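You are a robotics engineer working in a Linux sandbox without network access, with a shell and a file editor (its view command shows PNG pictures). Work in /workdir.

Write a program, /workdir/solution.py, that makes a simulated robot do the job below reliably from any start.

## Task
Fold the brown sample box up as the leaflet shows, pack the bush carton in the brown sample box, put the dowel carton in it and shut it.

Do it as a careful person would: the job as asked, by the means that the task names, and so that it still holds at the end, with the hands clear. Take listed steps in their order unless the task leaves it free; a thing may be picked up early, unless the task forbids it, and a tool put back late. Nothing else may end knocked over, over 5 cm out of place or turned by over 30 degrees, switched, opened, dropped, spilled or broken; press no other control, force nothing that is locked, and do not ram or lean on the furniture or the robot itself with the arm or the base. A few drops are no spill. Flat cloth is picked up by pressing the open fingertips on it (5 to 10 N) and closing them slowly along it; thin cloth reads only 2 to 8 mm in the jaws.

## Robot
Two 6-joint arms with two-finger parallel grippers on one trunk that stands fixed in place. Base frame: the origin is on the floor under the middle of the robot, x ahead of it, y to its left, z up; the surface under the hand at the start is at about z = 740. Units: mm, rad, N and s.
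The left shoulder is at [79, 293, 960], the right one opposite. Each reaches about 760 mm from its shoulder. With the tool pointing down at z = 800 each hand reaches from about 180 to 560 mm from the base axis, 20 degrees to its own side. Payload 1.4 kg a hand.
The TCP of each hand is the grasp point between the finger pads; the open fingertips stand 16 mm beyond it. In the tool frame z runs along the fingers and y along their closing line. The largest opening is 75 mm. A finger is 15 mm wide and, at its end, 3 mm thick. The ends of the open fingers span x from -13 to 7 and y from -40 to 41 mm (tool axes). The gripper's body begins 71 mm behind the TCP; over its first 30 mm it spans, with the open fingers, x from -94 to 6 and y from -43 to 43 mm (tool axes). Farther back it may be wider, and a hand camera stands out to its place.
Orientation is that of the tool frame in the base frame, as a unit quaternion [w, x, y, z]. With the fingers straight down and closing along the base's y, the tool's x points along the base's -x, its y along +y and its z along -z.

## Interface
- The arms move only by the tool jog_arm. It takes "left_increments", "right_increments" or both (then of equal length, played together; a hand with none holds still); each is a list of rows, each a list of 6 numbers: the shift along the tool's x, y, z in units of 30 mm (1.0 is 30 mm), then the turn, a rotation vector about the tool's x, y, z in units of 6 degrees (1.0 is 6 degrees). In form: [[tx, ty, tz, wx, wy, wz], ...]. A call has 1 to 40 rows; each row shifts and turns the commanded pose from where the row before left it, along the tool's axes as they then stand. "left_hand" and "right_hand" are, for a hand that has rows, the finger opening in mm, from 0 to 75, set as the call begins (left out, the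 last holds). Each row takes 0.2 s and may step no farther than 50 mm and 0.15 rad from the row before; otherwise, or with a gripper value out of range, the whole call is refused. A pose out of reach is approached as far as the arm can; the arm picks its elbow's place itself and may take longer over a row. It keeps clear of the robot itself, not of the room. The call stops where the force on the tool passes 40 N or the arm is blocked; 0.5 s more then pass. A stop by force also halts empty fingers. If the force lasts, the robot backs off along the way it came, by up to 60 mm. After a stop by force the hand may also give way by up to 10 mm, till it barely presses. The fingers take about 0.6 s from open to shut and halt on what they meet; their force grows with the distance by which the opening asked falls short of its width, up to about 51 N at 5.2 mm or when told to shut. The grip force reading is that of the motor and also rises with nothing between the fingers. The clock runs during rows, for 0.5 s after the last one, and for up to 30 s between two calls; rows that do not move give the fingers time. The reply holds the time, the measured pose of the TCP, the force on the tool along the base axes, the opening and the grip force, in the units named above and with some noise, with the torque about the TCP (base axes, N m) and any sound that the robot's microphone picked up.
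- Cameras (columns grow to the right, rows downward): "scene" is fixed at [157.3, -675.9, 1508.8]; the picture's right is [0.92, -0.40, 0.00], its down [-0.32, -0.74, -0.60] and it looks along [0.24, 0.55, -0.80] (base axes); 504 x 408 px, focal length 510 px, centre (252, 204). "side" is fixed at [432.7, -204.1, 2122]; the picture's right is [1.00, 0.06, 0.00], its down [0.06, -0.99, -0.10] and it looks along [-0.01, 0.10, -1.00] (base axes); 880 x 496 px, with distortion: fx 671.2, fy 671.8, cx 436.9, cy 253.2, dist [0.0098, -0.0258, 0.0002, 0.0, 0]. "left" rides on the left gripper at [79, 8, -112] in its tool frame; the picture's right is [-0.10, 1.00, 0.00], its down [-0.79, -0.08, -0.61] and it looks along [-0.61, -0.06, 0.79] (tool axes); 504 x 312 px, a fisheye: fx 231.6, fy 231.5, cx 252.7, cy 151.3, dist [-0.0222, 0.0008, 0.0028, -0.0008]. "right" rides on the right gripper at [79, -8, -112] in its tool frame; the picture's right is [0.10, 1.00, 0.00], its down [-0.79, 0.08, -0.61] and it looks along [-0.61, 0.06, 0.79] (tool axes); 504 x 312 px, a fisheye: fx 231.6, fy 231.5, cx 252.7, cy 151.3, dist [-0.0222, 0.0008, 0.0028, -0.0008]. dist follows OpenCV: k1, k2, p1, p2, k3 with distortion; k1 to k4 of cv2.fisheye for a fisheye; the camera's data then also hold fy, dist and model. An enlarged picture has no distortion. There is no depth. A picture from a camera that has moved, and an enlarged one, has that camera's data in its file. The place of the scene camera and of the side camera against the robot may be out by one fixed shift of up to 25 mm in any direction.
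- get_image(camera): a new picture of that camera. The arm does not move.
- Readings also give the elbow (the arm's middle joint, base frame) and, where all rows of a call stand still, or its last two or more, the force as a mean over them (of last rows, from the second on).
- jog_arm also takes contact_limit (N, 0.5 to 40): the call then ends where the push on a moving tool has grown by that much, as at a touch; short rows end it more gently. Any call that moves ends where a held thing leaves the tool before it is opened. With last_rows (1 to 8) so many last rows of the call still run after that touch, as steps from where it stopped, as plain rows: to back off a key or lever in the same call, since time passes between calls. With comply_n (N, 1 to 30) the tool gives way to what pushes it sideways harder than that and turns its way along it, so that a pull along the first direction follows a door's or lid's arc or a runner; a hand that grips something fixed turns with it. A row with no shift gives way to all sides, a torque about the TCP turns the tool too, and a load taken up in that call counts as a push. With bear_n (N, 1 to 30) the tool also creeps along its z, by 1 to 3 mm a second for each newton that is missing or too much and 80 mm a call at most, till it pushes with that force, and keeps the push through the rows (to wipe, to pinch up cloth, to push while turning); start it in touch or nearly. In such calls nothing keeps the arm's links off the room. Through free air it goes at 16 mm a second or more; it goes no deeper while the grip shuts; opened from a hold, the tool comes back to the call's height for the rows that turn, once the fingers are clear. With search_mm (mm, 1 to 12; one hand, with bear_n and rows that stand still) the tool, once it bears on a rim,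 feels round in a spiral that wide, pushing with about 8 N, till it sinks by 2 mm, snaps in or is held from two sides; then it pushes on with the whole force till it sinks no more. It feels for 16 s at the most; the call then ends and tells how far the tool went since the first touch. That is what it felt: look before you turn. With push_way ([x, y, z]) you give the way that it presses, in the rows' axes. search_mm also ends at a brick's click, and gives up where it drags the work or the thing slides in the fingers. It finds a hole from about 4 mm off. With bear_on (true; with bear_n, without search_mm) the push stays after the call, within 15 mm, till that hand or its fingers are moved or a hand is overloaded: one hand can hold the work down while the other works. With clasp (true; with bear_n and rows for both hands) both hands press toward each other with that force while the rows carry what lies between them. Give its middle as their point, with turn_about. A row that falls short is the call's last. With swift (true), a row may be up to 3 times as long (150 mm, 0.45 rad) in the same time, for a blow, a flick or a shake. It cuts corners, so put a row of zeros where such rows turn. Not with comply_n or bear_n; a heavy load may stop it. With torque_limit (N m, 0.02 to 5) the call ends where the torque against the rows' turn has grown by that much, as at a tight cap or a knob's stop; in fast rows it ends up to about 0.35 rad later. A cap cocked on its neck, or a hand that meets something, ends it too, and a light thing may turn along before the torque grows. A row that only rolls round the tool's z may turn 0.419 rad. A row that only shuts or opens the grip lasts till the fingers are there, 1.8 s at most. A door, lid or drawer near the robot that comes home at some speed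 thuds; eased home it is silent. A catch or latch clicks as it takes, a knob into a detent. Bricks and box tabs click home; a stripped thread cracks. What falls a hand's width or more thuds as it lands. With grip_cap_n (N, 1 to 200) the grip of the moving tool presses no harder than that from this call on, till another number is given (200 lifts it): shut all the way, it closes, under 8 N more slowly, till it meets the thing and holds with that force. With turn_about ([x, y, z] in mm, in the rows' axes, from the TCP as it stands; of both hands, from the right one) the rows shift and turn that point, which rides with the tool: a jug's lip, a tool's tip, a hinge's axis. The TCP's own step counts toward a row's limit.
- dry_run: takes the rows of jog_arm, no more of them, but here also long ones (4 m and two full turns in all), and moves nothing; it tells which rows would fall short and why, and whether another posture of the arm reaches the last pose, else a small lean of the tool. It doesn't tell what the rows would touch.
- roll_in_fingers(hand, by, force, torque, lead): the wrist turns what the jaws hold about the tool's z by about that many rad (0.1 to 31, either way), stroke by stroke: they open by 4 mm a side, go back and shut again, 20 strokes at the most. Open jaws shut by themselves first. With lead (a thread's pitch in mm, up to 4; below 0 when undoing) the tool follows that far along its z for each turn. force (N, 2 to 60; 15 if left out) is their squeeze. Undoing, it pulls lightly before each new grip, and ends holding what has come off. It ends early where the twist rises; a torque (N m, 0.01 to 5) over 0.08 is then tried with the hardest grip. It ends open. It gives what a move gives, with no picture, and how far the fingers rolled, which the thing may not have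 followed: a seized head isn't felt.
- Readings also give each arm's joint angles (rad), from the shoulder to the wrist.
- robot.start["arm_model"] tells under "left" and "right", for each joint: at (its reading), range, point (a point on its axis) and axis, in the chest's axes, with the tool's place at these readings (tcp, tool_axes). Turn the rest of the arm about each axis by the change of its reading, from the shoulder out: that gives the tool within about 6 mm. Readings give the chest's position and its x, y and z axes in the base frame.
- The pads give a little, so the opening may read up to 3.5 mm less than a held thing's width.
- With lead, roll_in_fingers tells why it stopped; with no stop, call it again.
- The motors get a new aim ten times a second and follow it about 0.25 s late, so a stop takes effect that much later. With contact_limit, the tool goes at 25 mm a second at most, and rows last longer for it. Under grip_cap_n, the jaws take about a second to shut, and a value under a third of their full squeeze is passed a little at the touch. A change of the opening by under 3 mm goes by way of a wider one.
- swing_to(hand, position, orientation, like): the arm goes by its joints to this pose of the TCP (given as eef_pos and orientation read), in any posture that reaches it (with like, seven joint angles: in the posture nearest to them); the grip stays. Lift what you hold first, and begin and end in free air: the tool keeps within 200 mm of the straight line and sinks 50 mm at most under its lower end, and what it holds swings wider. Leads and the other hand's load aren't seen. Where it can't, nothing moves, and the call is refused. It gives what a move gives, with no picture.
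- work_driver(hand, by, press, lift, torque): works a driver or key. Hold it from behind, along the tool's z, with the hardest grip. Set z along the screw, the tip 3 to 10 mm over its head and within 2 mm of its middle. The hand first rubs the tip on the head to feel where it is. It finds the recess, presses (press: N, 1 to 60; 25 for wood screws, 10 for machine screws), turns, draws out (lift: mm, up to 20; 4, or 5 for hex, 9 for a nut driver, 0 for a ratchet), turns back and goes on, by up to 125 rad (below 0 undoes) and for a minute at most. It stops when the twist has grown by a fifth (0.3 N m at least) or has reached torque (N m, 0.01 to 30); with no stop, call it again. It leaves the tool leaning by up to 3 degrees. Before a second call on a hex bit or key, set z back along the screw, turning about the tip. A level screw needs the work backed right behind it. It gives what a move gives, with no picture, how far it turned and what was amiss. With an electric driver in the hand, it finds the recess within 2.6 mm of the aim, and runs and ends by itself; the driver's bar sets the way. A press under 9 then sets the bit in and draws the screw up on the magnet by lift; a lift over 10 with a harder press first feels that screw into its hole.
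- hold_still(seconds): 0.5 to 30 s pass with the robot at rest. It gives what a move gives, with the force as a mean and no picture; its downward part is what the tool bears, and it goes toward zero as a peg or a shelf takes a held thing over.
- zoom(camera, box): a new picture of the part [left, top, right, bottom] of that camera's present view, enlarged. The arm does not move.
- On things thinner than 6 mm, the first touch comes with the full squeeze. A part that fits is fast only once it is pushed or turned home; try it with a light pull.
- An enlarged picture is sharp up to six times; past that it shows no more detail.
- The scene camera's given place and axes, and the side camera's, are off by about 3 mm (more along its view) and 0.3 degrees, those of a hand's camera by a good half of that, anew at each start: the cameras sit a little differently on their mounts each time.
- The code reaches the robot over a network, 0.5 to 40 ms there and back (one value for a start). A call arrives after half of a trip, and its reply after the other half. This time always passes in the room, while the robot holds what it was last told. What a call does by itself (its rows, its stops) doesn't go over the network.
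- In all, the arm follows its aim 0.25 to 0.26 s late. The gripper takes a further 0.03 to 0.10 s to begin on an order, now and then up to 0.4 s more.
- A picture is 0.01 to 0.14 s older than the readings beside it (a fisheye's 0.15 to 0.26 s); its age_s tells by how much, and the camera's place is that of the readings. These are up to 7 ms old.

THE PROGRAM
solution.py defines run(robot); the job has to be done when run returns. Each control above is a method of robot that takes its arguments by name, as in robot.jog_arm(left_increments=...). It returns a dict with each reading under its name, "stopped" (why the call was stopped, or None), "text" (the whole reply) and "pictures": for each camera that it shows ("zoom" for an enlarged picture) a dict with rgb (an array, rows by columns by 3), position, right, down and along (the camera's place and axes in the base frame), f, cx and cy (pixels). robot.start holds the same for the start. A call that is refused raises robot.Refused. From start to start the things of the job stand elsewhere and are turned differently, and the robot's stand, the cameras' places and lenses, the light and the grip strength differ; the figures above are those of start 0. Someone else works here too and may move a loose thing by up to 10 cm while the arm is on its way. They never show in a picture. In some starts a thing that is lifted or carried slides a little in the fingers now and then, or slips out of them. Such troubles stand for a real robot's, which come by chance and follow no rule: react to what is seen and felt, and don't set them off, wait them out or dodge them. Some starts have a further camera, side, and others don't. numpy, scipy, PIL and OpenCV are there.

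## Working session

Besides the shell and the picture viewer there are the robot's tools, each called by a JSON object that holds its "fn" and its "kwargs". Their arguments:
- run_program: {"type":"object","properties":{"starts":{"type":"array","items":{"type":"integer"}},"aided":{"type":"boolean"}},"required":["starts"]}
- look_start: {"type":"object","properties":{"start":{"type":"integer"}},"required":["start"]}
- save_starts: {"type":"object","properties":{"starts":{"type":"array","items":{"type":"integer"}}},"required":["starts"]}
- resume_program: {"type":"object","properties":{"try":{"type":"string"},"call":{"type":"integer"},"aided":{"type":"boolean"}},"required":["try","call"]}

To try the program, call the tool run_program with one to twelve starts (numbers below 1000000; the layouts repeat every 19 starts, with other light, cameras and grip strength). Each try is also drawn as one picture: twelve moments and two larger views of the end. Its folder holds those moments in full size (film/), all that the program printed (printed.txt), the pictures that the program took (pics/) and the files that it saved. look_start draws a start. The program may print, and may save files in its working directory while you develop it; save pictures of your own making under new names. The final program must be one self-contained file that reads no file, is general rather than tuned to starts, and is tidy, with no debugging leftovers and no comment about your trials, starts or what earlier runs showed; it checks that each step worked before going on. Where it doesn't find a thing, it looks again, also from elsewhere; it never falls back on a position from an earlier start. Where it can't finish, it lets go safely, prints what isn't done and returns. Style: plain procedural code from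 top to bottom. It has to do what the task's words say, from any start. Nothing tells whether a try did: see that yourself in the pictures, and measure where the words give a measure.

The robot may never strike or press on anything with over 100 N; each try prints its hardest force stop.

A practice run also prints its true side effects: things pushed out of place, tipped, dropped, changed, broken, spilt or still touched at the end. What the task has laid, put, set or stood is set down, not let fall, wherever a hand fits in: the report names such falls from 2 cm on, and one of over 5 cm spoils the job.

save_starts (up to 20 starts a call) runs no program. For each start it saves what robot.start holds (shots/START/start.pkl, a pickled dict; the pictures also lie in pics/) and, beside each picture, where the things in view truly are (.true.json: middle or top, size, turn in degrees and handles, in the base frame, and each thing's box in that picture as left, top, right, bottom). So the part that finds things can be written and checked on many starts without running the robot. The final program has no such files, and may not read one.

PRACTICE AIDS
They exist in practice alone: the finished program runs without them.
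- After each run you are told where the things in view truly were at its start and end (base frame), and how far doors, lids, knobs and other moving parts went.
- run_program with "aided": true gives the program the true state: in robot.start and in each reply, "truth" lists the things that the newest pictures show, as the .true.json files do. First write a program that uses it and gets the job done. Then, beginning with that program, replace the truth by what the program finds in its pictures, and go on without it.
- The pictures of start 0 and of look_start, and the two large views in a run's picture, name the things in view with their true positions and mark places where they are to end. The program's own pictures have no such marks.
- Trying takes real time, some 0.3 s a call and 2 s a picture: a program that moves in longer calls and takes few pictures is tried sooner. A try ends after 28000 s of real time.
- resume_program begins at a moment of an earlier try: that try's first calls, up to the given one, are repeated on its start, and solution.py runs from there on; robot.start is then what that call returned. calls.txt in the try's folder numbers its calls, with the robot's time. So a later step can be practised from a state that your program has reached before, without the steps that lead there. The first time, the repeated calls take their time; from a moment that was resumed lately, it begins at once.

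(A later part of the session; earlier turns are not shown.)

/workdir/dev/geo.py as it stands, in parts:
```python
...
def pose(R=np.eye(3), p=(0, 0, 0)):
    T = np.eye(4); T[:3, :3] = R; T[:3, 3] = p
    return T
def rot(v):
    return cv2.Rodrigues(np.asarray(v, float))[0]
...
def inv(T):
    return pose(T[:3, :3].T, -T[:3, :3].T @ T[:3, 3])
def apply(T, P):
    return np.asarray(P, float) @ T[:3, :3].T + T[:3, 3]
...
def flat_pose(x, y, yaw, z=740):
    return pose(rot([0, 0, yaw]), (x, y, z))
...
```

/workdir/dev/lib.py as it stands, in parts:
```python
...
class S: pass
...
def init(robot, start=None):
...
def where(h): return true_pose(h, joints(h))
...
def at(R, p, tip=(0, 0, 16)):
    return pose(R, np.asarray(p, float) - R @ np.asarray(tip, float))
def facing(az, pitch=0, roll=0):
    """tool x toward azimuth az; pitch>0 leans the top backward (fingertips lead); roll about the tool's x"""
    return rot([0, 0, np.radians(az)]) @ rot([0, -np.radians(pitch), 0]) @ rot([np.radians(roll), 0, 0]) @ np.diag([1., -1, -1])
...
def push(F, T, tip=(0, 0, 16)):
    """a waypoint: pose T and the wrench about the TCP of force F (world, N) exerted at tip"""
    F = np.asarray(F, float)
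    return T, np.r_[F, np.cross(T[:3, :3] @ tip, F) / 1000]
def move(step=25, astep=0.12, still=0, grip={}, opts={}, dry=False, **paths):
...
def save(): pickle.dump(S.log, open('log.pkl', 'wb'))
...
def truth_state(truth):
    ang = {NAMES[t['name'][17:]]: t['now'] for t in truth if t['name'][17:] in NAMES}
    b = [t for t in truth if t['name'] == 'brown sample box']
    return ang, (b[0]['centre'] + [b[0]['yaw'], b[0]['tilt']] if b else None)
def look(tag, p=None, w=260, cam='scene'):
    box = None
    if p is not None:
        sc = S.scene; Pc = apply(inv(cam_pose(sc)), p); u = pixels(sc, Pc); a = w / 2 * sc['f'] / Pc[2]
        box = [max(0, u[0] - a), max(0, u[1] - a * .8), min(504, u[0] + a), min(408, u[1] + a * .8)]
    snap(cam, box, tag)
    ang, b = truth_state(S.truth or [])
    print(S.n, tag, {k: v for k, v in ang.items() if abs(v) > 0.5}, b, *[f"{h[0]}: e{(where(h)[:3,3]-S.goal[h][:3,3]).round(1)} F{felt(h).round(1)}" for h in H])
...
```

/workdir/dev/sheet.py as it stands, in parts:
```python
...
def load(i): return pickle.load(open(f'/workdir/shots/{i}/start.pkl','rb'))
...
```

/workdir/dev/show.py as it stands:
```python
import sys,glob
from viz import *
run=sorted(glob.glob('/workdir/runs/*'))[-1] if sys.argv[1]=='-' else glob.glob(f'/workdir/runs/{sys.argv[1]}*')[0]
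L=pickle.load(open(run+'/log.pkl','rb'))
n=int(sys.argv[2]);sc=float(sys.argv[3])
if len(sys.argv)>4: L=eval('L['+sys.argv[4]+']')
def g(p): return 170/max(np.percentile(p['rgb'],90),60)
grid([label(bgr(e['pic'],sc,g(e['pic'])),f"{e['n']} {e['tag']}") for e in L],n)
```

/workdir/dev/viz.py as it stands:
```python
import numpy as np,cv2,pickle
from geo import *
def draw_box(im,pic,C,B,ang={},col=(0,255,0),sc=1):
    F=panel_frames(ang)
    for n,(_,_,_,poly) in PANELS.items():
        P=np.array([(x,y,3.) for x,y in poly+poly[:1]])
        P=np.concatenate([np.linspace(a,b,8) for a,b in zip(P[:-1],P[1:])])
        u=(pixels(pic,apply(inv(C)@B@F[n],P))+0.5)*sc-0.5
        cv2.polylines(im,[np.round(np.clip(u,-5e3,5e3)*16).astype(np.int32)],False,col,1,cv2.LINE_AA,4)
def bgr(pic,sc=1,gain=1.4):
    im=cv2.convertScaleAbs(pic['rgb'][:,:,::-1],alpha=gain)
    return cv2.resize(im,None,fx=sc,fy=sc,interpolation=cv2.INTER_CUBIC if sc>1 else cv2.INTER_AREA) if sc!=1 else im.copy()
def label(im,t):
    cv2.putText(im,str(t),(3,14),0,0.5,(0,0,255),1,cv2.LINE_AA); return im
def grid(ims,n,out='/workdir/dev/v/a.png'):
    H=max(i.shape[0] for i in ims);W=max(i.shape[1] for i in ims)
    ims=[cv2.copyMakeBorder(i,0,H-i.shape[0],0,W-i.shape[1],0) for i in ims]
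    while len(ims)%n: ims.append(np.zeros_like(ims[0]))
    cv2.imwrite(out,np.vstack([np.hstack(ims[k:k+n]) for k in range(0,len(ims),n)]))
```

```bash
cd /workdir/dev; cat $(ls -d ../runs/* | tail -1)/printed.txt | grep -v 'l: e' | cut -c1-160; python3 show.py - 3 0.66
```

```text
close [-6.9  3. ] [58.9  0.8] w 65.8 5.1 {} [387.0, -144.0]
close [-6.9  3. ] [58.9  0.8] w 65.8 5.5 {} [387.0, -144.0]
('roll', 40) [-10.9   2.3] [38.4 43.1] w 64.0 0.1 {} [387.0, -144.0]
open [-10.9   2.5] [45.7 50.5] w 74.2 0.1 {} [387.0, -144.0]
close [-3.9  3.2] [55.7  4.8] w 59.7 0.1 {} [384.0, -144.0]
('roll', 40) [-7.7  2.2] [37.3 40.4] w 59.0 0.0 {} [384.0, -144.0]
open [-7.5  2.5] [48.4 51.3] w 74.2 0.2 {} [384.0, -144.0]
close [-2.5  3.1] [56.9  4.8] w 59.5 0.0 {} [382.0, -144.0]
('roll', 30) [-5.4  2.6] [45.3 32.9] w 59.0 0.0 {} [382.0, -144.0]
open [-5.1  2.8] [58.4 41.8] w 74.4 0.1 {} [382.0, -144.0]
close [-0.6  3. ] [58.9  5.2] w 59.5 0.1 {} [380.0, -144.0]
('shut', 20) [0.5 3. ] [20.7  3.9] w 20.2 0.1 {} [379.0, -143.0]
rel [0.2 3.3] [45.2  5.5] w 45.0 0.1 {} [380.0, -144.0]
('shut', 5) [2. 3.] [7.8 3.3] w 5.9 0.1 {} [377.0, -143.0]
rel [1.5 3.3] [31.   4.9] w 29.5 0.1 {} [378.0, -143.0]
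('shut', 5) [1.8 3.2] [6.3 4.2] w 4.7 0.0 {} [376.0, -143.0]
rel [2.8 3.3] [32.2  5.1] w 29.4 0.0 {} [377.0, -143.0]
('shut', 5) [2. 3.] [5.9 4.6] w 4.3 0.1 {} [375.0, -143.0]
rel [3.7 3.3] [33.6  5.5] w 30.0 0.0 {} [375.0, -143.0]
up [-9.7 77.4] [20.6 77.8] w 30.3 0.2 {} [379.0, -144.0]
```

```bash
cd /workdir; cat > solution.py <<'EOF'
import sys; sys.path.insert(0,'/workdir/dev')
from lib import *
def run(robot):
  try:
    init(robot)
    S.cal=pickle.load(open('/workdir/dev/cal_0.pkl','rb'));S.goal={h:where(h) for h in H}
    B0=flat_pose(*np.load('/workdir/dev/true_poses.npy')[0]);h='right'
    def th(): return truth_state(S.r['truth'])[0]['side+']
    for cap,pitch,yaw,r0,N in ((8,0,0,-3,14),(8,10,0,-3,14),(8,-10,0,-3,14),(8,35,0,-3,14),(8,0,12,-3,14),(8,0,0,-6,14),(12,0,0,-3,14),(20,0,0,-3,17)):
        b=truth_state(S.r['truth'])[1]
        B=flat_pose(b[0],b[1],np.radians(b[3]))@pose(p=(91.5,0,0))
        tx=-7*np.sign(pitch);a=-17
        def A(r,w,N=N,z=3.5,f=1): 
            T=B@at(rot([0,-np.radians(r),0])@facing(90+yaw,pitch),(a,0,z),(tx,-w/2,16))
            return push((0,0,-N),T,(tx,-w/2*f,16))
        move(right=A(r0,75,0,25),grip={'right':75})
        move(right=A(r0,75,0,5),step=10)
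        move(right=A(r0,75,f=.8),step=10)
        move(right=A(r0,71,f=.85),grip={'right':0},opts=dict(grip_cap_n=cap),still=5)
        w=w0=S.r['right_width'];T=inv(B)@where(h)
        print((cap,pitch,yaw,r0),'w',w,S.r['right_gripper_force'],apply(T,[tx,-w/2,16])[::2].round(1),apply(T,[tx,w/2,16])[::2].round(1),end=': ')
        for r in np.arange(-1,14,2.):
            move(right=A(r,w0),astep=.06);T=inv(B)@where(h);w=S.r['right_width']
            print(f"{apply(T,[tx,w/2,16])[2]:.1f}/{th()}/{S.r['right_gripper_force']:.0f}",end=' ')
            if w<w0-4: break
        print()
        move(right=A(r,75,0),grip={'right':75})
        move(right=A(0,75,0,25))
  finally: save()
EOF
```

```text
(no output)
```

{"fn": "run_program", "kwargs": {"starts": [0], "aided": true}}

```text
start 0: the program crashed; ended at 67 s after 58 calls; force stops 0; side effects: sample box is still touched; picture: runs/019_start0/film.png
truly, at the start (base frame, mm): brown sample box middle [389.0, -144.0, 741.0], turned -175.0 degrees; bush carton middle [468.0, 199.0, 748.0], turned 18.0 degrees; brown sample box inside top [389.0, -146.0, 743.0], turned -175.0 degrees; dowel carton middle [366.0, 298.0, 748.0], turned -1.0 degrees; brown sample box inner wall middle [376.0, 21.0, 741.0], turned to -0.0 degrees (shut 90.0, open 0.0); brown sample box wall top middle [378.0, -10.0, 741.0], turned to -0.0 degrees (shut 90.0, open 0.0); brown sample box right side middle [270.0, -154.0, 741.0], turned to -0.0 degrees (shut 90.0, open 0.0); brown sample box right front ear middle [262.0, -52.0, 741.0], turned to -0.0 degrees (shut 90.0, open 0.0); brown sample box front wall middle [381.0, -40.0, 741.0], turned to -0.0 degrees (shut 90.0, open 0.0); brown sample box right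 back ear middle [279.0, -256.0, 741.0], turned to 0.0 degrees (shut 90.0, open 0.0); brown sample box left front ear middle [499.0, -32.0, 741.0], turned to -0.0 degrees (shut 90.0, open 0.0); brown sample box back wall middle [398.0, -248.0, 741.0], turned to -0.0 degrees (shut 90.0, open 0.0); brown sample box left side middle [508.0, -135.0, 741.0], turned to -0.0 degrees (shut 90.0, open 0.0); brown sample box right lid wing middle [298.0, -359.0, 741.0], turned to 0.0 degrees (shut 90.0, open 0.0); brown sample box lid middle [406.0, -347.0, 741.0], turned to 0.0 degrees (shut 90.0, open 0.0); brown sample box left back ear middle [516.0, -237.0, 741.0], turned to 0.0 degrees (shut 90.0, open 0.0)
truly, at the end (base frame, mm): brown sample box middle [386.0, -146.0, 741.0], turned -175.0 degrees; bush carton middle [468.0, 199.0, 748.0], turned 18.0 degrees; brown sample box inside top [386.0, -148.0, 743.0], turned -175.0 degrees; dowel carton middle [366.0, 298.0, 748.0], turned -1.0 degrees; brown sample box right side middle [267.0, -156.0, 744.0], turned to 5.7 degrees (shut 90.0, open 0.0); brown sample box right back ear middle [276.0, -258.0, 744.0], turned to 0.1 degrees (shut 90.0, open 0.0); brown sample box right front ear middle [259.0, -54.0, 744.0], turned to 0.1 degrees (shut 90.0, open 0.0); brown sample box back wall middle [395.0, -250.0, 742.0], turned to 0.1 degrees (shut 90.0, open 0.0); brown sample box front wall middle [377.0, -42.0, 742.0], turned to 0.2 degrees (shut 90.0, open 0.0); brown sample box wall top middle [375.0, -11.0, 742.0], turned to 0.2 degrees (shut 90.0, open 0.0); brown sample box right lid wing middle [296.0, -361.0, 742.0], turned to 0.3 degrees (shut 90.0, open 0.0); brown sample box inner wall middle [372.0, 19.0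, 742.0], turned to 0.1 degrees (shut 90.0, open 0.0); brown sample box lid middle [403.0, -349.0, 742.0], turned to -0.1 degrees (shut 90.0, open 0.0); brown sample box left side middle [505.0, -136.0, 742.0], turned to 0.0 degrees (shut 90.0, open 0.0); brown sample box left back ear middle [513.0, -238.0, 742.0], turned to 0.3 degrees (shut 90.0, open 0.0); brown sample box left front ear middle [496.0, -34.0, 742.0], turned to 0.1 degrees (shut 90.0, open 0.0)
truly, parts that move: brown sample box inner wall turns from 90 (shut) to 0 (open) degrees: -0 at the start, -0 to 0.1 on the way, 0.1 at the end; brown sample box wall top turns from 90 (shut) to 0 (open) degrees: -0 at the start, -0 to 0.2 on the way, 0.2 at the end; brown sample box right side turns from 90 (shut) to 0 (open) degrees: -0 at the start, -0 to 22.5 on the way, 5.7 at the end; brown sample box right front ear turns from 90 (shut) to 0 (open) degrees: -0 at the start, -0 to 0.1 on the way, 0.1 at the end; brown sample box front wall turns from 90 (shut) to 0 (open) degrees: -0 at the start, -0 to 0.2 on the way, 0.2 at the end; brown sample box right back ear turns from 90 (shut) to 0 (open) degrees: 0 at the start, 0 to 0.1 on the way, 0.1 at the end; brown sample box left front ear turns from 90 (shut) to 0 (open) degrees: -0 at the start, -0 to 0.2 on the way, 0.1 at the end; brown sample box back wall turns from 90 (shut) to 0 (open) degrees: -0 at the start, -0 to 0.2 on the way, 0.1 at the end
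(8, 0, 0, -3) w 70.3 5.2 [-11.8   3. ] [58.4  0.7]: 2.9/1.9/5 5.4/4.5/9 7.4/6.6/9 10.1/9.3/8 12.2/11.9/7 14.5/14.1/7 16.2/16.4/6 
(8, 10, 0, -3) w 68.1 9.3 [-10.9   2.5] [57.2  0.4]: 2.5/2.2/8 4.8/4.9/8 7.1/7.1/8 9.1/9.6/7 11.4/12.4/7 13.8/14.6/6 15.8/16.9/5 18.3/19.4/4 
(8, -10, 0, -3) w 69.9 5.8 [-10.5   3. ] [59.4  1.1]: 3.0/4.9/5 5.3/7.3/5 7.9/10.1/9 10.0/12.4/7 12.5/14.8/7 14.0/17.1/6 16.8/19.7/5 18.9/22.4/4 
(8, 35, 0, -3) w 70.7 6.4 [-14.5   2. ] [56.2 -0.3]: 0.7/5.5/7 2.4/7.6/6 5.3/10.8/6 8.0/13.3/7 9.7/15.4/7 11.8/17.8/7 14.8/21.0/5 16.4/22.5/7 
   [58] ["right hand out of reach, approached as far as the arm can: row 5 (row 5: the arm would meet the robot's body; short by 6.0 mm and 0.017 rad)"]
Traceback (most recent call last):
  File "solution.py", line 18, in run
    move(right=A(r0,75,f=.8),step=10)
    ~~~~^^^^^^^^^^^^^^^^^^^^^^^^^^^^^
  File "/workdir/dev/lib.py", line 96, in move
    if not S.r['stopped']: raise RuntimeError('short')
                           ^^^^^^^^^^^^^^^^^^^^^^^^^^^
RuntimeError: short
```

```bash
cd /workdir; cat > solution.py <<'EOF'
import sys; sys.path.insert(0,'/workdir/dev')
from lib import *
def run(robot):
  try:
    init(robot)
    S.cal=pickle.load(open('/workdir/dev/cal_0.pkl','rb'));S.goal={h:where(h) for h in H}
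    B=flat_pose(*np.load('/workdir/dev/true_poses.npy')[0])@pose(p=(91.5,0,0));h='right'
    def th(): return truth_state(S.r['truth'])[0]['side+']
    def W(): return S.r['right_width']
    def rep(t):
        T=inv(B)@where(h);w=W()
        print(t,apply(T,[0,-w/2,16])[::2].round(1),apply(T,[0,w/2,16])[::2].round(1),'w',w,S.r[h+'_gripper_force'],'th',th(),truth_state(S.r['truth'])[1][:2])
    a=-18
    def A(r,w,N=12,z=3.5,f=1): return push((0,0,-N),B@at(facing(90,0,-r),(a,0,z),(0,-w/2,16)),(0,-w/2*f,16))
    c=apply(B,[25,0,25])
    move(right=A(-3,75,0,25),grip={'right':75})
    move(right=A(-3,75,0,5),step=10)
    move(right=A(-3,75,f=.8),step=10)
    move(right=A(-3,71,f=.85),grip={'right':0},opts=dict(grip_cap_n=8),still=5);rep('close')
    a=-14
    for k,top in enumerate((40,40,40)):
        for r in np.arange(10,top+1,10.):
            move(right=A(r,W()),astep=.025);rep(r)
            if W()<15: break
        look('roll',c,160)
        w=min(75,W()+30)
        move(right=A(r,w),grip={'right':w},still=2);rep('open')
        move(right=A(0,w),astep=.1)
        move(right=A(0,55*np.cos(np.radians(th()))-a-4),grip={'right':0},still=6);rep('close')
    move(right=A(0,50),grip={'right':50},still=2);rep('rel')
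    look('end',c,160)
    S.r=robot.hold_still(seconds=20);rep('wait')
    move(right=A(0,50,0));move(right=A(0,50,0,80));rep('up')
    look('rel',c)
  finally: save()
EOF
```

```text
(no output)
```

{"fn": "run_program", "kwargs": {"starts": [0], "aided": true}}

```text
start 0: the program ran to its end; ended at 55 s after 26 calls; force stops 0; side effects: none; picture: runs/020_start0/film.png
truly, at the start (base frame, mm): brown sample box middle [389.0, -144.0, 741.0], turned -175.0 degrees; bush carton middle [468.0, 199.0, 748.0], turned 18.0 degrees; brown sample box inside top [389.0, -146.0, 743.0], turned -175.0 degrees; dowel carton middle [366.0, 298.0, 748.0], turned -1.0 degrees; brown sample box inner wall middle [376.0, 21.0, 741.0], turned to -0.0 degrees (shut 90.0, open 0.0); brown sample box wall top middle [378.0, -10.0, 741.0], turned to -0.0 degrees (shut 90.0, open 0.0); brown sample box right side middle [270.0, -154.0, 741.0], turned to -0.0 degrees (shut 90.0, open 0.0); brown sample box right front ear middle [262.0, -52.0, 741.0], turned to -0.0 degrees (shut 90.0, open 0.0); brown sample box front wall middle [381.0, -40.0, 741.0], turned to -0.0 degrees (shut 90.0, open 0.0); brown sample box right back ear middle [279.0, -256.0, 741.0], turned to 0.0 degrees (shut 90.0, open 0.0); brown sample box left front ear middle [499.0, -32.0, 741.0], turned to -0.0 degrees (shut 90.0, open 0.0); brown sample box back wall middle [398.0, -248.0, 741.0], turned to -0.0 degrees (shut 90.0, open 0.0); brown sample box left side middle [508.0, -135.0, 741.0], turned to -0.0 degrees (shut 90.0, open 0.0); brown sample box right lid wing middle [298.0, -359.0, 741.0], turned to 0.0 degrees (shut 90.0, open 0.0); brown sample box lid middle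 [406.0, -347.0, 741.0], turned to 0.0 degrees (shut 90.0, open 0.0); brown sample box left back ear middle [516.0, -237.0, 741.0], turned to 0.0 degrees (shut 90.0, open 0.0)
truly, at the end (base frame, mm): brown sample box middle [377.0, -145.0, 741.0], turned -174.0 degrees; bush carton middle [468.0, 199.0, 748.0], turned 18.0 degrees; brown sample box inside top [377.0, -147.0, 743.0], turned -174.0 degrees; dowel carton middle [366.0, 298.0, 748.0], turned -1.0 degrees; brown sample box right side middle [259.0, -157.0, 742.0], turned to 0.2 degrees (shut 90.0, open 0.0); brown sample box right front ear middle [248.0, -55.0, 742.0], turned to 0.2 degrees (shut 90.0, open 0.0); brown sample box right back ear middle [270.0, -259.0, 742.0], turned to 0.1 degrees (shut 90.0, open 0.0); brown sample box front wall middle [366.0, -41.0, 742.0], turned to 0.0 degrees (shut 90.0, open 0.0); brown sample box back wall middle [388.0, -249.0, 742.0], turned to 0.0 degrees (shut 90.0, open 0.0); brown sample box wall top middle [363.0, -10.0, 742.0], turned to 0.0 degrees (shut 90.0, open 0.0); brown sample box inner wall middle [360.0, 20.0, 742.0], turned to 0.0 degrees (shut 90.0, open 0.0); brown sample box right lid wing middle [291.0, -362.0, 742.0], turned to 0.0 degrees (shut 90.0, open 0.0); brown sample box left side middle [496.0, -132.0, 741.0], turned to -0.0 degrees (shut 90.0, open 0.0); brown sample box lid middle [398.0, -347.0, 742.0], turned to -0.0 degrees (shut 90.0, open 0.0); brown sample box left front ear middle [485.0, -30.0, 741.0], turned to 0.0 degrees (shut 90.0, open 0.0); brown sample box left back ear middle [506.0, -234.0, 742.0], turned to 0.2 degrees (shut 90.0, open 0.0)
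truly, parts that move: brown sample box inner wall turns from 90 (shut) to 0 (open) degrees: -0 at the start, -0 to -0 on the way, 0 at the end; brown sample box wall top turns from 90 (shut) to 0 (open) degrees: -0 at the start, -0 to -0 on the way, 0 at the end; brown sample box right side turns from 90 (shut) to 0 (open) degrees: -0 at the start, -0 to 0.2 on the way, 0.2 at the end; brown sample box right front ear turns from 90 (shut) to 0 (open) degrees: -0 at the start, -0 to 0.2 on the way, 0.2 at the end; brown sample box front wall turns from 90 (shut) to 0 (open) degrees: -0 at the start, -0 to 0.3 on the way, 0 at the end; brown sample box right back ear turns from 90 (shut) to 0 (open) degrees: 0 at the start, 0 to 0.1 on the way, 0.1 at the end; brown sample box left front ear turns from 90 (shut) to 0 (open) degrees: -0 at the start, -0 to -0 on the way, 0 at the end; brown sample box back wall turns from 90 (shut) to 0 (open) degrees: -0 at the start, -0 to 0.1 on the way, 0 at the end
close [-13.3   3.3] [56.9  1. ] w 70.3 6.3 th -0.0 [389.0, -144.0]
10.0 [-4.5  3.9] [36.3 10.3] w 41.3 1.0 th 0.1 [383.0, -143.0]
20.0 [-0.5  3.9] [8.9 7.2] w 10.0 0.2 th 0.1 [378.0, -142.0]
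7 roll {} [378.0, -142.0, 741.0, -174.0, 0] l: e[-0.   0.2 -0. ] F[-0. -0. -0.] r: e[ 0.8  2.2 -4.9] F[-0.7  0.  -8.9]
open [-0.7  3.5] [35.6 18.8] w 39.4 0.0 th 0.1 [377.0, -142.0]
close [9.7 3.5] [26.1  3.6] w 16.4 3.2 th 0.0 [375.0, -142.0]
10.0 [10.   3.8] [10.   3.8] w 0.0 0.0 th 0.1 [373.0, -142.0]
12 roll {} [373.0, -142.0, 741.0, -174.0, 0] l: e[ 0.1  0.2 -0. ] F[-0.   0.1 -0. ] r: e[-15.1   0.1  -1.3] F[  1.4  -0.8 -11.1]
open [9.  3.7] [37.5 11.4] w 29.5 0.1 th 0.1 [374.0, -142.0]
close [18.6  3.5] [18.6  3.5] w 0.0 39.3 th 0.1 [370.0, -142.0]
10.0 [15.4  3. ] [15.4  3. ] w 0.0 39.6 th 0.1 [370.0, -142.0]
17 roll {} [370.0, -142.0, 741.0, -174.0, 0] l: e[-0.   0.1 -0. ] F[-0.   0.1  0. ] r: e[-27.9  -1.7  -0.8] F[  3.1  -1.3 -10.9]
open [14.   3.8] [42.3 12. ] w 29.5 0.0 th 0.1 [372.0, -142.0]
close [21.8  3.5] [21.8  3.5] w 0.0 9.3 th 0.1 [369.0, -142.0]
rel [15.1  3.8] [64.7  9. ] w 49.9 0.0 th 0.2 [371.0, -143.0]
22 end {} [371.0, -143.0, 741.0, -174.0, 0] l: e[ 0.1  0.1 -0. ] F[-0.   0.1 -0. ] r: e[-27.2  -2.3   2.8] F[  2.6  -1.7 -17.7]
wait [14.6  3.8] [64.5  9.1] w 50.1 0.1 th 0.2 [372.0, -143.0]
up [-12.1  78.3] [38.3 78.9] w 50.4 0.1 th 0.2 [377.0, -145.0]
25 rel {} [377.0, -145.0, 741.0, -174.0, 0] l: e[0.1 0.1 0.1] F[-0.   0.1 -0.1] r: e[-1.8 -0.7 -1.4] F[ 0.3 -0.2  1.1]
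```

```bash
cd /workdir/dev; cat $(ls -d ../runs/* | tail -1)/printed.txt | grep -v 'l: e' | cut -c1-160 | head -8; python3 show.py - 3 0.66
```

```text
close [-13.3   3.3] [56.9  1. ] w 70.3 6.3 th -0.0 [389.0, -144.0]
10.0 [-4.5  3.9] [36.3 10.3] w 41.3 1.0 th 0.1 [383.0, -143.0]
20.0 [-0.5  3.9] [8.9 7.2] w 10.0 0.2 th 0.1 [378.0, -142.0]
open [-0.7  3.5] [35.6 18.8] w 39.4 0.0 th 0.1 [377.0, -142.0]
close [9.7 3.5] [26.1  3.6] w 16.4 3.2 th 0.0 [375.0, -142.0]
10.0 [10.   3.8] [10.   3.8] w 0.0 0.0 th 0.1 [373.0, -142.0]
open [9.  3.7] [37.5 11.4] w 29.5 0.1 th 0.1 [374.0, -142.0]
close [18.6  3.5] [18.6  3.5] w 0.0 39.3 th 0.1 [370.0, -142.0]
```

```bash
cd /workdir; cat > solution.py <<'EOF'
import sys; sys.path.insert(0,'/workdir/dev')
from lib import *
def run(robot):
  try:
    init(robot)
    S.cal=pickle.load(open('/workdir/dev/cal_0.pkl','rb'));S.goal={h:where(h) for h in H};h='right'
    def th(): return truth_state(S.r['truth'])[0]['side-']
    for cap,r0,sp,N,a in ((8,-3,.025,14,-17),(8,-5,.025,14,-17),(8,-3,.01,14,-17),(8,-3,.1,14,-17),(14,-3,.025,14,-17),(14,-5,.025,20,-17),(14,-3,.1,20,-17),(20,-3,.025,20,-17),(8,-3,.025,14,-8),(14,-3,.025,20,-8),(4,-3,.025,14,-17),(4,-5,.01,14,-17)):
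        b=truth_state(S.r['truth'])[1]
        B=flat_pose(b[0],b[1],np.radians(b[3]))@pose(rot([0,0,np.pi]),(-91.5,45,0))
        def A(r,w,N=N,z=3.5,f=1): 
            T=B@at(facing(90,0,-r),(a,0,z),(0,-w/2,16))
            return push((0,0,-N),T,(0,-w/2*f,16))
        move(right=A(r0,75,0,25),grip={'right':75})
        move(right=A(r0,75,0,5),step=10)
        move(right=A(r0,75,f=.8),step=10)
        move(right=A(r0,54-a,f=.85),grip={'right':0},opts=dict(grip_cap_n=cap),still=7)
        w=w0=S.r['right_width'];T=inv(B)@where(h)
        print((cap,r0,sp,N,a),'w',w,S.r['right_gripper_force'],apply(T,[0,-w/2,16])[::2].round(1),apply(T,[0,w/2,16])[::2].round(1),th(),end=': ')
        for r in (4,10):
            move(right=A(r,w0),astep=sp);T=inv(B)@where(h);w=S.r['right_width']
            print(f"{apply(T,[0,w/2,16])[2]:.1f}/{th()}/{w}/{S.r['right_gripper_force']:.0f}",end=' ')
            if w<w0-6: break
        print()
        move(right=A(r,75,0),grip={'right':75})
        move(right=A(0,75,0,25))
  finally: save()
EOF
```

```text
(no output)
```

{"fn": "run_program", "kwargs": {"starts": [0], "aided": true}}

```text
start 0: the program ran to its end; ended at 155 s after 94 calls; force stops 0; side effects: none; picture: runs/021_start0/film.png
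truly, at the start (base frame, mm): brown sample box middle [389.0, -144.0, 741.0], turned -175.0 degrees; bush carton middle [468.0, 199.0, 748.0], turned 18.0 degrees; brown sample box inside top [389.0, -146.0, 743.0], turned -175.0 degrees; dowel carton middle [366.0, 298.0, 748.0], turned -1.0 degrees; brown sample box inner wall middle [376.0, 21.0, 741.0], turned to -0.0 degrees (shut 90.0, open 0.0); brown sample box wall top middle [378.0, -10.0, 741.0], turned to -0.0 degrees (shut 90.0, open 0.0); brown sample box right side middle [270.0, -154.0, 741.0], turned to -0.0 degrees (shut 90.0, open 0.0); brown sample box right front ear middle [262.0, -52.0, 741.0], turned to -0.0 degrees (shut 90.0, open 0.0); brown sample box front wall middle [381.0, -40.0, 741.0], turned to -0.0 degrees (shut 90.0, open 0.0); brown sample box right back ear middle [279.0, -256.0, 741.0], turned to 0.0 degrees (shut 90.0, open 0.0); brown sample box left front ear middle [499.0, -32.0, 741.0], turned to -0.0 degrees (shut 90.0, open 0.0); brown sample box back wall middle [398.0, -248.0, 741.0], turned to -0.0 degrees (shut 90.0, open 0.0); brown sample box left side middle [508.0, -135.0, 741.0], turned to -0.0 degrees (shut 90.0, open 0.0); brown sample box right lid wing middle [298.0, -359.0, 741.0], turned to 0.0 degrees (shut 90.0, open 0.0); brown sample box lid middle [406.0, -347.0, 741.0], turned to 0.0 degrees (shut 90.0, open 0.0); brown sample box left back ear middle [516.0, -237.0, 741.0], turned to 0.0 degrees (shut 90.0, open 0.0)
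truly, at the end (base frame, mm): brown sample box middle [338.0, -151.0, 741.0], turned -179.0 degrees; bush carton middle [468.0, 199.0, 748.0], turned 18.0 degrees; brown sample box inside top [338.0, -152.0, 743.0], turned -179.0 degrees; dowel carton middle [366.0, 298.0, 748.0], turned -1.0 degrees; brown sample box left side middle [457.0, -148.0, 744.0], turned to 4.8 degrees (shut 90.0, open 0.0); brown sample box left back ear middle [460.0, -250.0, 744.0], turned to 0.0 degrees (shut 90.0, open 0.0); brown sample box back wall middle [341.0, -255.0, 742.0], turned to 0.0 degrees (shut 90.0, open 0.0); brown sample box left front ear middle [455.0, -45.0, 744.0], turned to -0.0 degrees (shut 90.0, open 0.0); brown sample box left lid wing middle [451.0, -355.0, 742.0], turned to 0.0 degrees (shut 90.0, open 0.0); brown sample box front wall middle [336.0, -46.0, 742.0], turned to 0.1 degrees (shut 90.0, open 0.0); brown sample box lid middle [343.0, -354.0, 742.0], turned to -0.0 degrees (shut 90.0, open 0.0); box leaflet middle [678.0, -158.0, 873.0], turned -88.0 degrees; brown sample box wall top middle [335.0, -15.0, 742.0], turned to -0.1 degrees (shut 90.0, open 0.0); brown sample box inner wall middle [335.0, 15.0, 742.0], turned to -0.0 degrees (shut 90.0, open 0.0); brown sample box right side middle [219.0, -153.0, 742.0], turned to 0.2 degrees (shut 90.0, open 0.0); brown sample box right back ear middle [222.0, -256.0, 742.0], turned to 0.2 degrees (shut 90.0, open 0.0)
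truly, parts that move: brown sample box inner wall turns from 90 (shut) to 0 (open) degrees: -0 at the start, -0 to -0 on the way, -0 at the end; brown sample box wall top turns from 90 (shut) to 0 (open) degrees: -0 at the start, -0.1 to -0 on the way, -0.1 at the end; brown sample box right side turns from 90 (shut) to 0 (open) degrees: -0 at the start, -0 to 0.2 on the way, 0.2 at the end; brown sample box right front ear turns from 90 (shut) to 0 (open) degrees: -0 at the start, -0 to -0 on the way, -0 at the end; brown sample box front wall turns from 90 (shut) to 0 (open) degrees: -0 at the start, -0 to 0.4 on the way, 0.1 at the end; brown sample box right back ear turns from 90 (shut) to 0 (open) degrees: 0 at the start, 0 to 0.2 on the way, 0.2 at the end; brown sample box left front ear turns from 90 (shut) to 0 (open) degrees: -0 at the start, -0 to -0 on the way, -0 at the end; brown sample box back wall turns from 90 (shut) to 0 (open) degrees: -0 at the start, -0 to 0.2 on the way, 0 at the end
(8, -3, 0.025, 14, -17) w 67.9 8.3 [-13.7  -0.6] [54.1 -3.6] 0.1: 5.4/9.1/67.5/7 11.8/15.7/64.4/7 
(8, -5, 0.025, 14, -17) w 55.8 6.7 [-1.1 -0.7] [54.6 -3.7] 0.8: 6.9/11.5/55.5/5 7.6/0.9/37.2/0 
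(8, -3, 0.01, 14, -17) w 67.7 8.2 [-13.3  -0.2] [54.4 -3.2] 1.0: 5.4/9.8/67.3/6 11.7/16.4/64.5/8 
(8, -3, 0.1, 14, -17) w 65.7 7.5 [-11.2  -0.2] [54.4 -3. ] 2.1: 5.3/11.1/65.3/6 12.0/17.9/62.5/9 
(14, -3, 0.025, 14, -17) w 64.7 8.8 [-11.   -0.1] [53.7 -2.9] 2.8: 5.5/10.8/51.9/12 
(14, -5, 0.025, 20, -17) w 56.2 10.2 [-1.3 -1.4] [54.8 -4.4] 3.6: 5.3/13.9/54.9/10 10.1/19.8/54.6/9 
(14, -3, 0.1, 20, -17) w 67.0 13.9 [-13.3  -1. ] [53.6 -4. ] 3.3: 4.7/12.1/66.6/12 10.6/19.2/66.0/9 
(20, -3, 0.025, 20, -17) w 59.5 13.1 [-6.8 -0.8] [52.6 -3. ] 4.8: 4.8/13.4/51.4/20 
(8, -3, 0.025, 14, -8) w 58.2 10.2 [-4.   0.4] [54.1 -2.4] 4.8: 5.0/12.4/57.9/9 10.6/18.7/57.6/8 
(14, -3, 0.025, 20, -8) w 58.6 13.0 [-5.3 -0.7] [53.2 -3.6] 4.0: 3.7/11.8/58.2/12 9.6/18.2/58.0/10 
(4, -3, 0.025, 14, -17) w 66.6 3.3 [-12.2   0.6] [54.3 -2.4] 4.3: 6.3/13.2/63.7/8 12.9/20.1/63.3/5 
(4, -5, 0.01, 14, -17) w 54.0 8.5 [0.  0.2] [54.  -2.8] 4.4: 6.9/14.2/52.6/3 12.3/19.9/52.6/3
```

```bash
cd /workdir
cat > solution.py <<'EOF'
import sys; sys.path.insert(0,'/workdir/dev')
from lib import *
def run(robot):
  try:
    init(robot)
    S.cal=pickle.load(open('/workdir/dev/cal_0.pkl','rb'));S.goal={h:where(h) for h in H}
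    B=flat_pose(*np.load('/workdir/dev/true_poses.npy')[0])@pose(rot([0,0,np.pi]),(-91.5,45,-3));h='right'
    def th(): return truth_state(S.r['truth'])[0]['side-']
    def W(): return S.r['right_width']
    def rep(t):
        T=inv(B)@where(h);w=W()
        print(t,apply(T,[0,-w/2,16])[::2].round(1),apply(T,[0,w/2,16])[::2].round(1),'w',w,S.r[h+'_gripper_force'],'th',th(),truth_state(S.r['truth'])[1][:2])
    a=-17
    def A(r,w,N=17,z=3.5,f=1): return push((0,0,-N),B@at(facing(90,0,-r),(a,0,z),(0,-w/2,16)),(0,-w/2*f,16))
    c=apply(B,[25,0,25])
    move(right=A(-2.5,75,0,25),grip={'right':75})
    move(right=A(-2.5,75,0,5),step=10)
    move(right=A(-2.5,75,f=.3),step=10);rep('press')
    move(right=A(-2.5,73,f=.3),grip={'right':67},still=2);rep('close')
    move(right=A(-2.5,70,f=.8),grip={'right':50},opts=dict(grip_cap_n=7),still=2);rep('close')
    a=-14
    for k,top in enumerate((55,50,40)):
        for r in (top/2,top):
            move(right=A(r,W()),astep=.05);rep(r)
        look('roll',c,160)
        w=min(75,W()+35)
        move(right=A(r,w),grip={'right':w},still=2);rep('open')
        move(right=A(0,w),astep=.1)
        w=max(3,55*np.cos(np.radians(th()))-a-10)
        move(right=A(0,w+5),grip={'right':w},still=6);rep('close')
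    move(right=A(0,50),grip={'right':50},still=2);rep('rel')
    look('end',c,160)
    S.r=robot.hold_still(seconds=20);rep('wait')
    move(right=A(0,50,0));move(right=A(10,50,0,80));rep('up')
    look('rel',c)
  finally: save()
EOF
```

```text
(no output)
```

{"fn": "run_program", "kwargs": {"starts": [0], "aided": true}}

```text
start 0: the program ran to its end; ended at 74 s after 29 calls; force stops 0; side effects: none; picture: runs/022_start0/film.png
truly, at the start (base frame, mm): brown sample box middle [389.0, -144.0, 741.0], turned -175.0 degrees; bush carton middle [468.0, 199.0, 748.0], turned 18.0 degrees; brown sample box inside top [389.0, -146.0, 743.0], turned -175.0 degrees; dowel carton middle [366.0, 298.0, 748.0], turned -1.0 degrees; brown sample box inner wall middle [376.0, 21.0, 741.0], turned to -0.0 degrees (shut 90.0, open 0.0); brown sample box wall top middle [378.0, -10.0, 741.0], turned to -0.0 degrees (shut 90.0, open 0.0); brown sample box right side middle [270.0, -154.0, 741.0], turned to -0.0 degrees (shut 90.0, open 0.0); brown sample box right front ear middle [262.0, -52.0, 741.0], turned to -0.0 degrees (shut 90.0, open 0.0); brown sample box front wall middle [381.0, -40.0, 741.0], turned to -0.0 degrees (shut 90.0, open 0.0); brown sample box right back ear middle [279.0, -256.0, 741.0], turned to 0.0 degrees (shut 90.0, open 0.0); brown sample box left front ear middle [499.0, -32.0, 741.0], turned to -0.0 degrees (shut 90.0, open 0.0); brown sample box back wall middle [398.0, -248.0, 741.0], turned to -0.0 degrees (shut 90.0, open 0.0); brown sample box left side middle [508.0, -135.0, 741.0], turned to -0.0 degrees (shut 90.0, open 0.0); brown sample box right lid wing middle [298.0, -359.0, 741.0], turned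 to 0.0 degrees (shut 90.0, open 0.0); brown sample box lid middle [406.0, -347.0, 741.0], turned to 0.0 degrees (shut 90.0, open 0.0); brown sample box left back ear middle [516.0, -237.0, 741.0], turned to 0.0 degrees (shut 90.0, open 0.0)
truly, at the end (base frame, mm): brown sample box middle [385.0, -148.0, 742.0], turned -175.0 degrees; bush carton middle [468.0, 199.0, 748.0], turned 18.0 degrees; brown sample box inside top [385.0, -150.0, 743.0], turned -175.0 degrees; dowel carton middle [366.0, 298.0, 748.0], turned -1.0 degrees; brown sample box left side middle [503.0, -139.0, 742.0], turned to -0.0 degrees (shut 90.0, open 0.0); brown sample box left back ear middle [511.0, -241.0, 742.0], turned to 0.2 degrees (shut 90.0, open 0.0); brown sample box back wall middle [393.0, -252.0, 742.0], turned to 0.0 degrees (shut 90.0, open 0.0); brown sample box left front ear middle [495.0, -37.0, 742.0], turned to 0.0 degrees (shut 90.0, open 0.0); brown sample box left lid wing middle [509.0, -346.0, 742.0], turned to 0.0 degrees (shut 90.0, open 0.0); box leaflet middle [678.0, -158.0, 873.0], turned -88.0 degrees; brown sample box front wall middle [376.0, -44.0, 742.0], turned to 0.2 degrees (shut 90.0, open 0.0); brown sample box lid middle [401.0, -351.0, 742.0], turned to -0.0 degrees (shut 90.0, open 0.0); brown sample box wall top middle [374.0, -14.0, 742.0], turned to -0.1 degrees (shut 90.0, open 0.0); brown sample box right side middle [266.0, -158.0, 742.0], turned to 0.2 degrees (shut 90.0, open 0.0); brown sample box right back ear middle [274.0, -260.0, 742.0], turned to 0.0 degrees (shut 90.0, open 0.0); brown sample box inner wall middle [371.0, 17.0, 742.0], turned to -0.0 degrees (shut 90.0, open 0.0)
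truly, parts that move: brown sample box inner wall turns from 90 (shut) to 0 (open) degrees: -0 at the start, -0 to -0 on the way, -0 at the end; brown sample box wall top turns from 90 (shut) to 0 (open) degrees: -0 at the start, -0.1 to -0 on the way, -0.1 at the end; brown sample box right side turns from 90 (shut) to 0 (open) degrees: -0 at the start, -0 to 0.2 on the way, 0.2 at the end; brown sample box right front ear turns from 90 (shut) to 0 (open) degrees: -0 at the start, -0 to -0 on the way, -0 at the end; brown sample box front wall turns from 90 (shut) to 0 (open) degrees: -0 at the start, -0 to 0.4 on the way, 0.2 at the end; brown sample box right back ear turns from 90 (shut) to 0 (open) degrees: 0 at the start, 0 to 0 on the way, 0 at the end; brown sample box left front ear turns from 90 (shut) to 0 (open) degrees: -0 at the start, -0 to -0 on the way, 0 at the end; brown sample box back wall turns from 90 (shut) to 0 (open) degrees: -0 at the start, -0 to 0.1 on the way, 0 at the end
] w 57.6 0.1 th 0.1 [391.0, -145.0]
   [13] ['stops so far: 3', 'stopped in row 9 (right hand): the arm was blocked (hand on something outside); the commanded pose is now the measured one']
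STOP 13 stopped in row 9 (right hand): the arm was blocked (hand on something outside); the commanded pose is now the measured one
50 [-6.6  8.6] [30.4 53.6] w 58.2 0.1 th 0.1 [390.0, -145.0]
14 roll {} [390.0, -145.0, 741.0, -175.0, 0] l: e[-0.   0.1 -0. ] F[-0.   0.1  0. ] r: e[0. 0. 0.] F[0. 0. 0.]
   [15] ['stops so far: 4', 'stopped in row 11 (right hand): the arm was blocked (hand on something outside); the commanded pose is now the measured one']
STOP 15 stopped in row 11 (right hand): the arm was blocked (hand on something outside); the commanded pose is now the measured one
open [-6.   8.4] [39.9 67.5] w 74.8 0.1 th 0.1 [389.0, -146.0]
   [16] ['stops so far: 4']
   [17] ['stops so far: 4']
close [-6.8  0.8] [51.7  0.9] w 58.5 0.0 th 0.1 [389.0, -146.0]
   [18] ['stops so far: 4']
20.0 [-12.5   0.6] [42.1 19.8] w 57.9 0.2 th 0.1 [389.0, -146.0]
   [19] ['stops so far: 5', 'stopped in row 7 (right hand): the arm was blocked (hand on something outside); the commanded pose is now the measured one']
STOP 19 stopped in row 7 (right hand): the arm was blocked (hand on something outside); the commanded pose is now the measured one
40 [-4.3 10.4] [39.9 49.1] w 58.8 0.0 th 0.2 [387.0, -147.0]
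20 roll {} [387.0, -147.0, 741.0, -175.0, 0] l: e[-0.   0.1 -0. ] F[-0.   0.1  0. ] r: e[0. 0. 0.] F[0. 0. 0.]
   [21] ['stops so far: 6', 'stopped in row 11 (right hand): the arm was blocked (hand on something outside); the commanded pose is now the measured one']
STOP 21 stopped in row 11 (right hand): the arm was blocked (hand on something outside); the commanded pose is now the measured one
open [-2.6  9.6] [52.6 60. ] w 74.8 0.0 th 0.2 [387.0, -146.0]
   [22] ['stops so far: 6']
   [23] ['stops so far: 6']
close [-6.9  0.8] [51.2  1.8] w 58.1 0.2 th 0.2 [387.0, -147.0]
   [24] ['stops so far: 6']
rel [-7.7  1.2] [42.6  2.6] w 50.3 0.1 th 0.2 [387.0, -147.0]
25 end {} [387.0, -147.0, 741.0, -175.0, 0] l: e[ 0.1 -0.   0.1] F[-0.   0.1 -0.1] r: e[ 5.8  2.5 -1.6] F[  0.6  -0.7 -15.4]
wait [-7.9  1.1] [42.5  2.5] w 50.4 0.0 th 0.2 [387.0, -148.0]
   [26] ['stops so far: 6']
   [27] ['stops so far: 6']
up [-23.8  68.6] [26.4 74.4] w 50.6 0.1 th -0.0 [385.0, -148.0]
28 rel {} [385.0, -148.0, 742.0, -175.0, 0] l: e[0.1 0.1 0.1] F[-0.   0.1 -0.1] r: e[ -8.1  -3.6 -12.7] F[0.5 0.1 3.7]
```

```bash
cd /workdir/dev; cat $(ls -d ../runs/* | tail -1)/printed.txt | grep -v 'l: e' | cut -c1-160 | head -8; python3 show.py - 3 0.66
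```

```text
press [-18.4   1.7] [56.4 -1.8] w 74.8 0.1 th 0.0 [389.0, -144.0]
close [-15.6   1.4] [53.5 -1.7] w 69.2 12.1 th 0.2 [390.0, -144.0]
close [-10.6   1.9] [52.8  0. ] w 63.4 15.4 th 1.6 [390.0, -145.0]
27.5 [-11.9   2.2] [31.9 23.7] w 48.8 0.2 th 0.4 [389.0, -145.0]
   [7] ['stops so far: 1', 'stopped in row 10 (right hand): the arm was blocked (hand on something outside); the commanded pose is now the measured one']
STOP 7 stopped in row 10 (right hand): the arm was blocked (hand on something outside); the commanded pose is now the measured one
55 [-3.2 16.5] [23.3 58.5] w 49.7 0.2 th 0.4 [389.0, -145.0]
   [9] ['stops so far: 2', 'stopped in row 11 (right hand): the arm was blocked (hand on something outside); the commanded pose is now the measured one']
```

```bash
cd /workdir/dev; ls ../runs | tail -3; grep -v 'l: e' ../runs/022_start0/printed.txt | cut -c1-150 | head -14; python3 show.py 022 3 0.66 0:3
```

```text
020_start0
021_start0
022_start0
press [-18.4   1.7] [56.4 -1.8] w 74.8 0.1 th 0.0 [389.0, -144.0]
close [-15.6   1.4] [53.5 -1.7] w 69.2 12.1 th 0.2 [390.0, -144.0]
close [-10.6   1.9] [52.8  0. ] w 63.4 15.4 th 1.6 [390.0, -145.0]
27.5 [-11.9   2.2] [31.9 23.7] w 48.8 0.2 th 0.4 [389.0, -145.0]
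   [7] ['stops so far: 1', 'stopped in row 10 (right hand): the arm was blocked (hand on something outside); the commanded pose is now the measured on
STOP 7 stopped in row 10 (right hand): the arm was blocked (hand on something outside); the commanded pose is now the measured one
55 [-3.2 16.5] [23.3 58.5] w 49.7 0.2 th 0.4 [389.0, -145.0]
   [9] ['stops so far: 2', 'stopped in row 11 (right hand): the arm was blocked (hand on something outside); the commanded pose is now the measured on
STOP 9 stopped in row 11 (right hand): the arm was blocked (hand on something outside); the commanded pose is now the measured one
open [-8.3  8.5] [32.9 70.6] w 74.5 0.1 th 0.4 [390.0, -145.0]
   [10] ['stops so far: 2']
   [11] ['stops so far: 2']
close [-6.6  0.8] [51.6  0.8] w 58.2 0.0 th 0.1 [391.0, -145.0]
   [12] ['stops so far: 2']
```

View /workdir/dev/v/a.png

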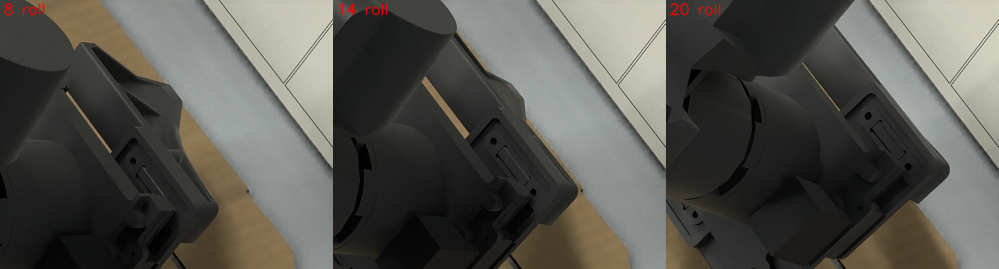

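```bash
cd /workdir
cat > solution.py <<'EOF'
import sys; sys.path.insert(0,'/workdir/dev')
from lib import *
def run(robot):
  try:
    init(robot)
    S.cal=pickle.load(open('/workdir/dev/cal_0.pkl','rb'));S.goal={h:where(h) for h in H};h='right'
    def th(): return truth_state(S.r['truth'])[0][name]
    def W(): return S.r['right_width']
    def rep(t):
        T=inv(B)@where(h);w=W()
        print(t,apply(T,[0,-w/2,16])[::2].round(1),apply(T,[0,w/2,16])[::2].round(1),'w',w,S.r[h+'_gripper_force'],'th',th(),truth_state(S.r['truth'])[1][:2])
    def A(r,w,N=0,z=3.5,f=1,a=3): return push((0,0,-N),B@at(facing(90,0,-r),(a,0,z),(0,-w/2,16)),(0,-w/2*f,16))
    for name,C,top in (('side-',pose(rot([0,0,np.pi]),(-91.5,45,-2)),60),('side+',pose(p=(91.5,0,0)),42)):
        b=truth_state(S.r['truth'])[1];B=flat_pose(b[0],b[1],np.radians(b[3]))@C
        c=apply(B,[25,0,25])
        move(right=A(0,60,0,75,a=-1),grip={'right':60})
        move(right=A(-3,60,0,5,a=-1),step=15)
        move(right=A(-3,60,12,f=.4,a=-1),step=10);rep('press')
        move(right=A(-3,56,12,f=.4,a=1),grip={'right':50},still=2);rep('close')
        for r,N in ((5,11),(15,10),(28,8),(top,5)):
            move(right=A(r,W(),N),astep=.06);rep(r)
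        move(right=A(r,75,4),grip={'right':75},still=2);rep('open')
        move(right=A(0,75,8,a=-4),astep=.1);rep('back')
        look('end',c,200)
        move(right=A(0,75,0,75,a=-4));rep('up')
  finally: save()
EOF
```

```text
(no output)
```

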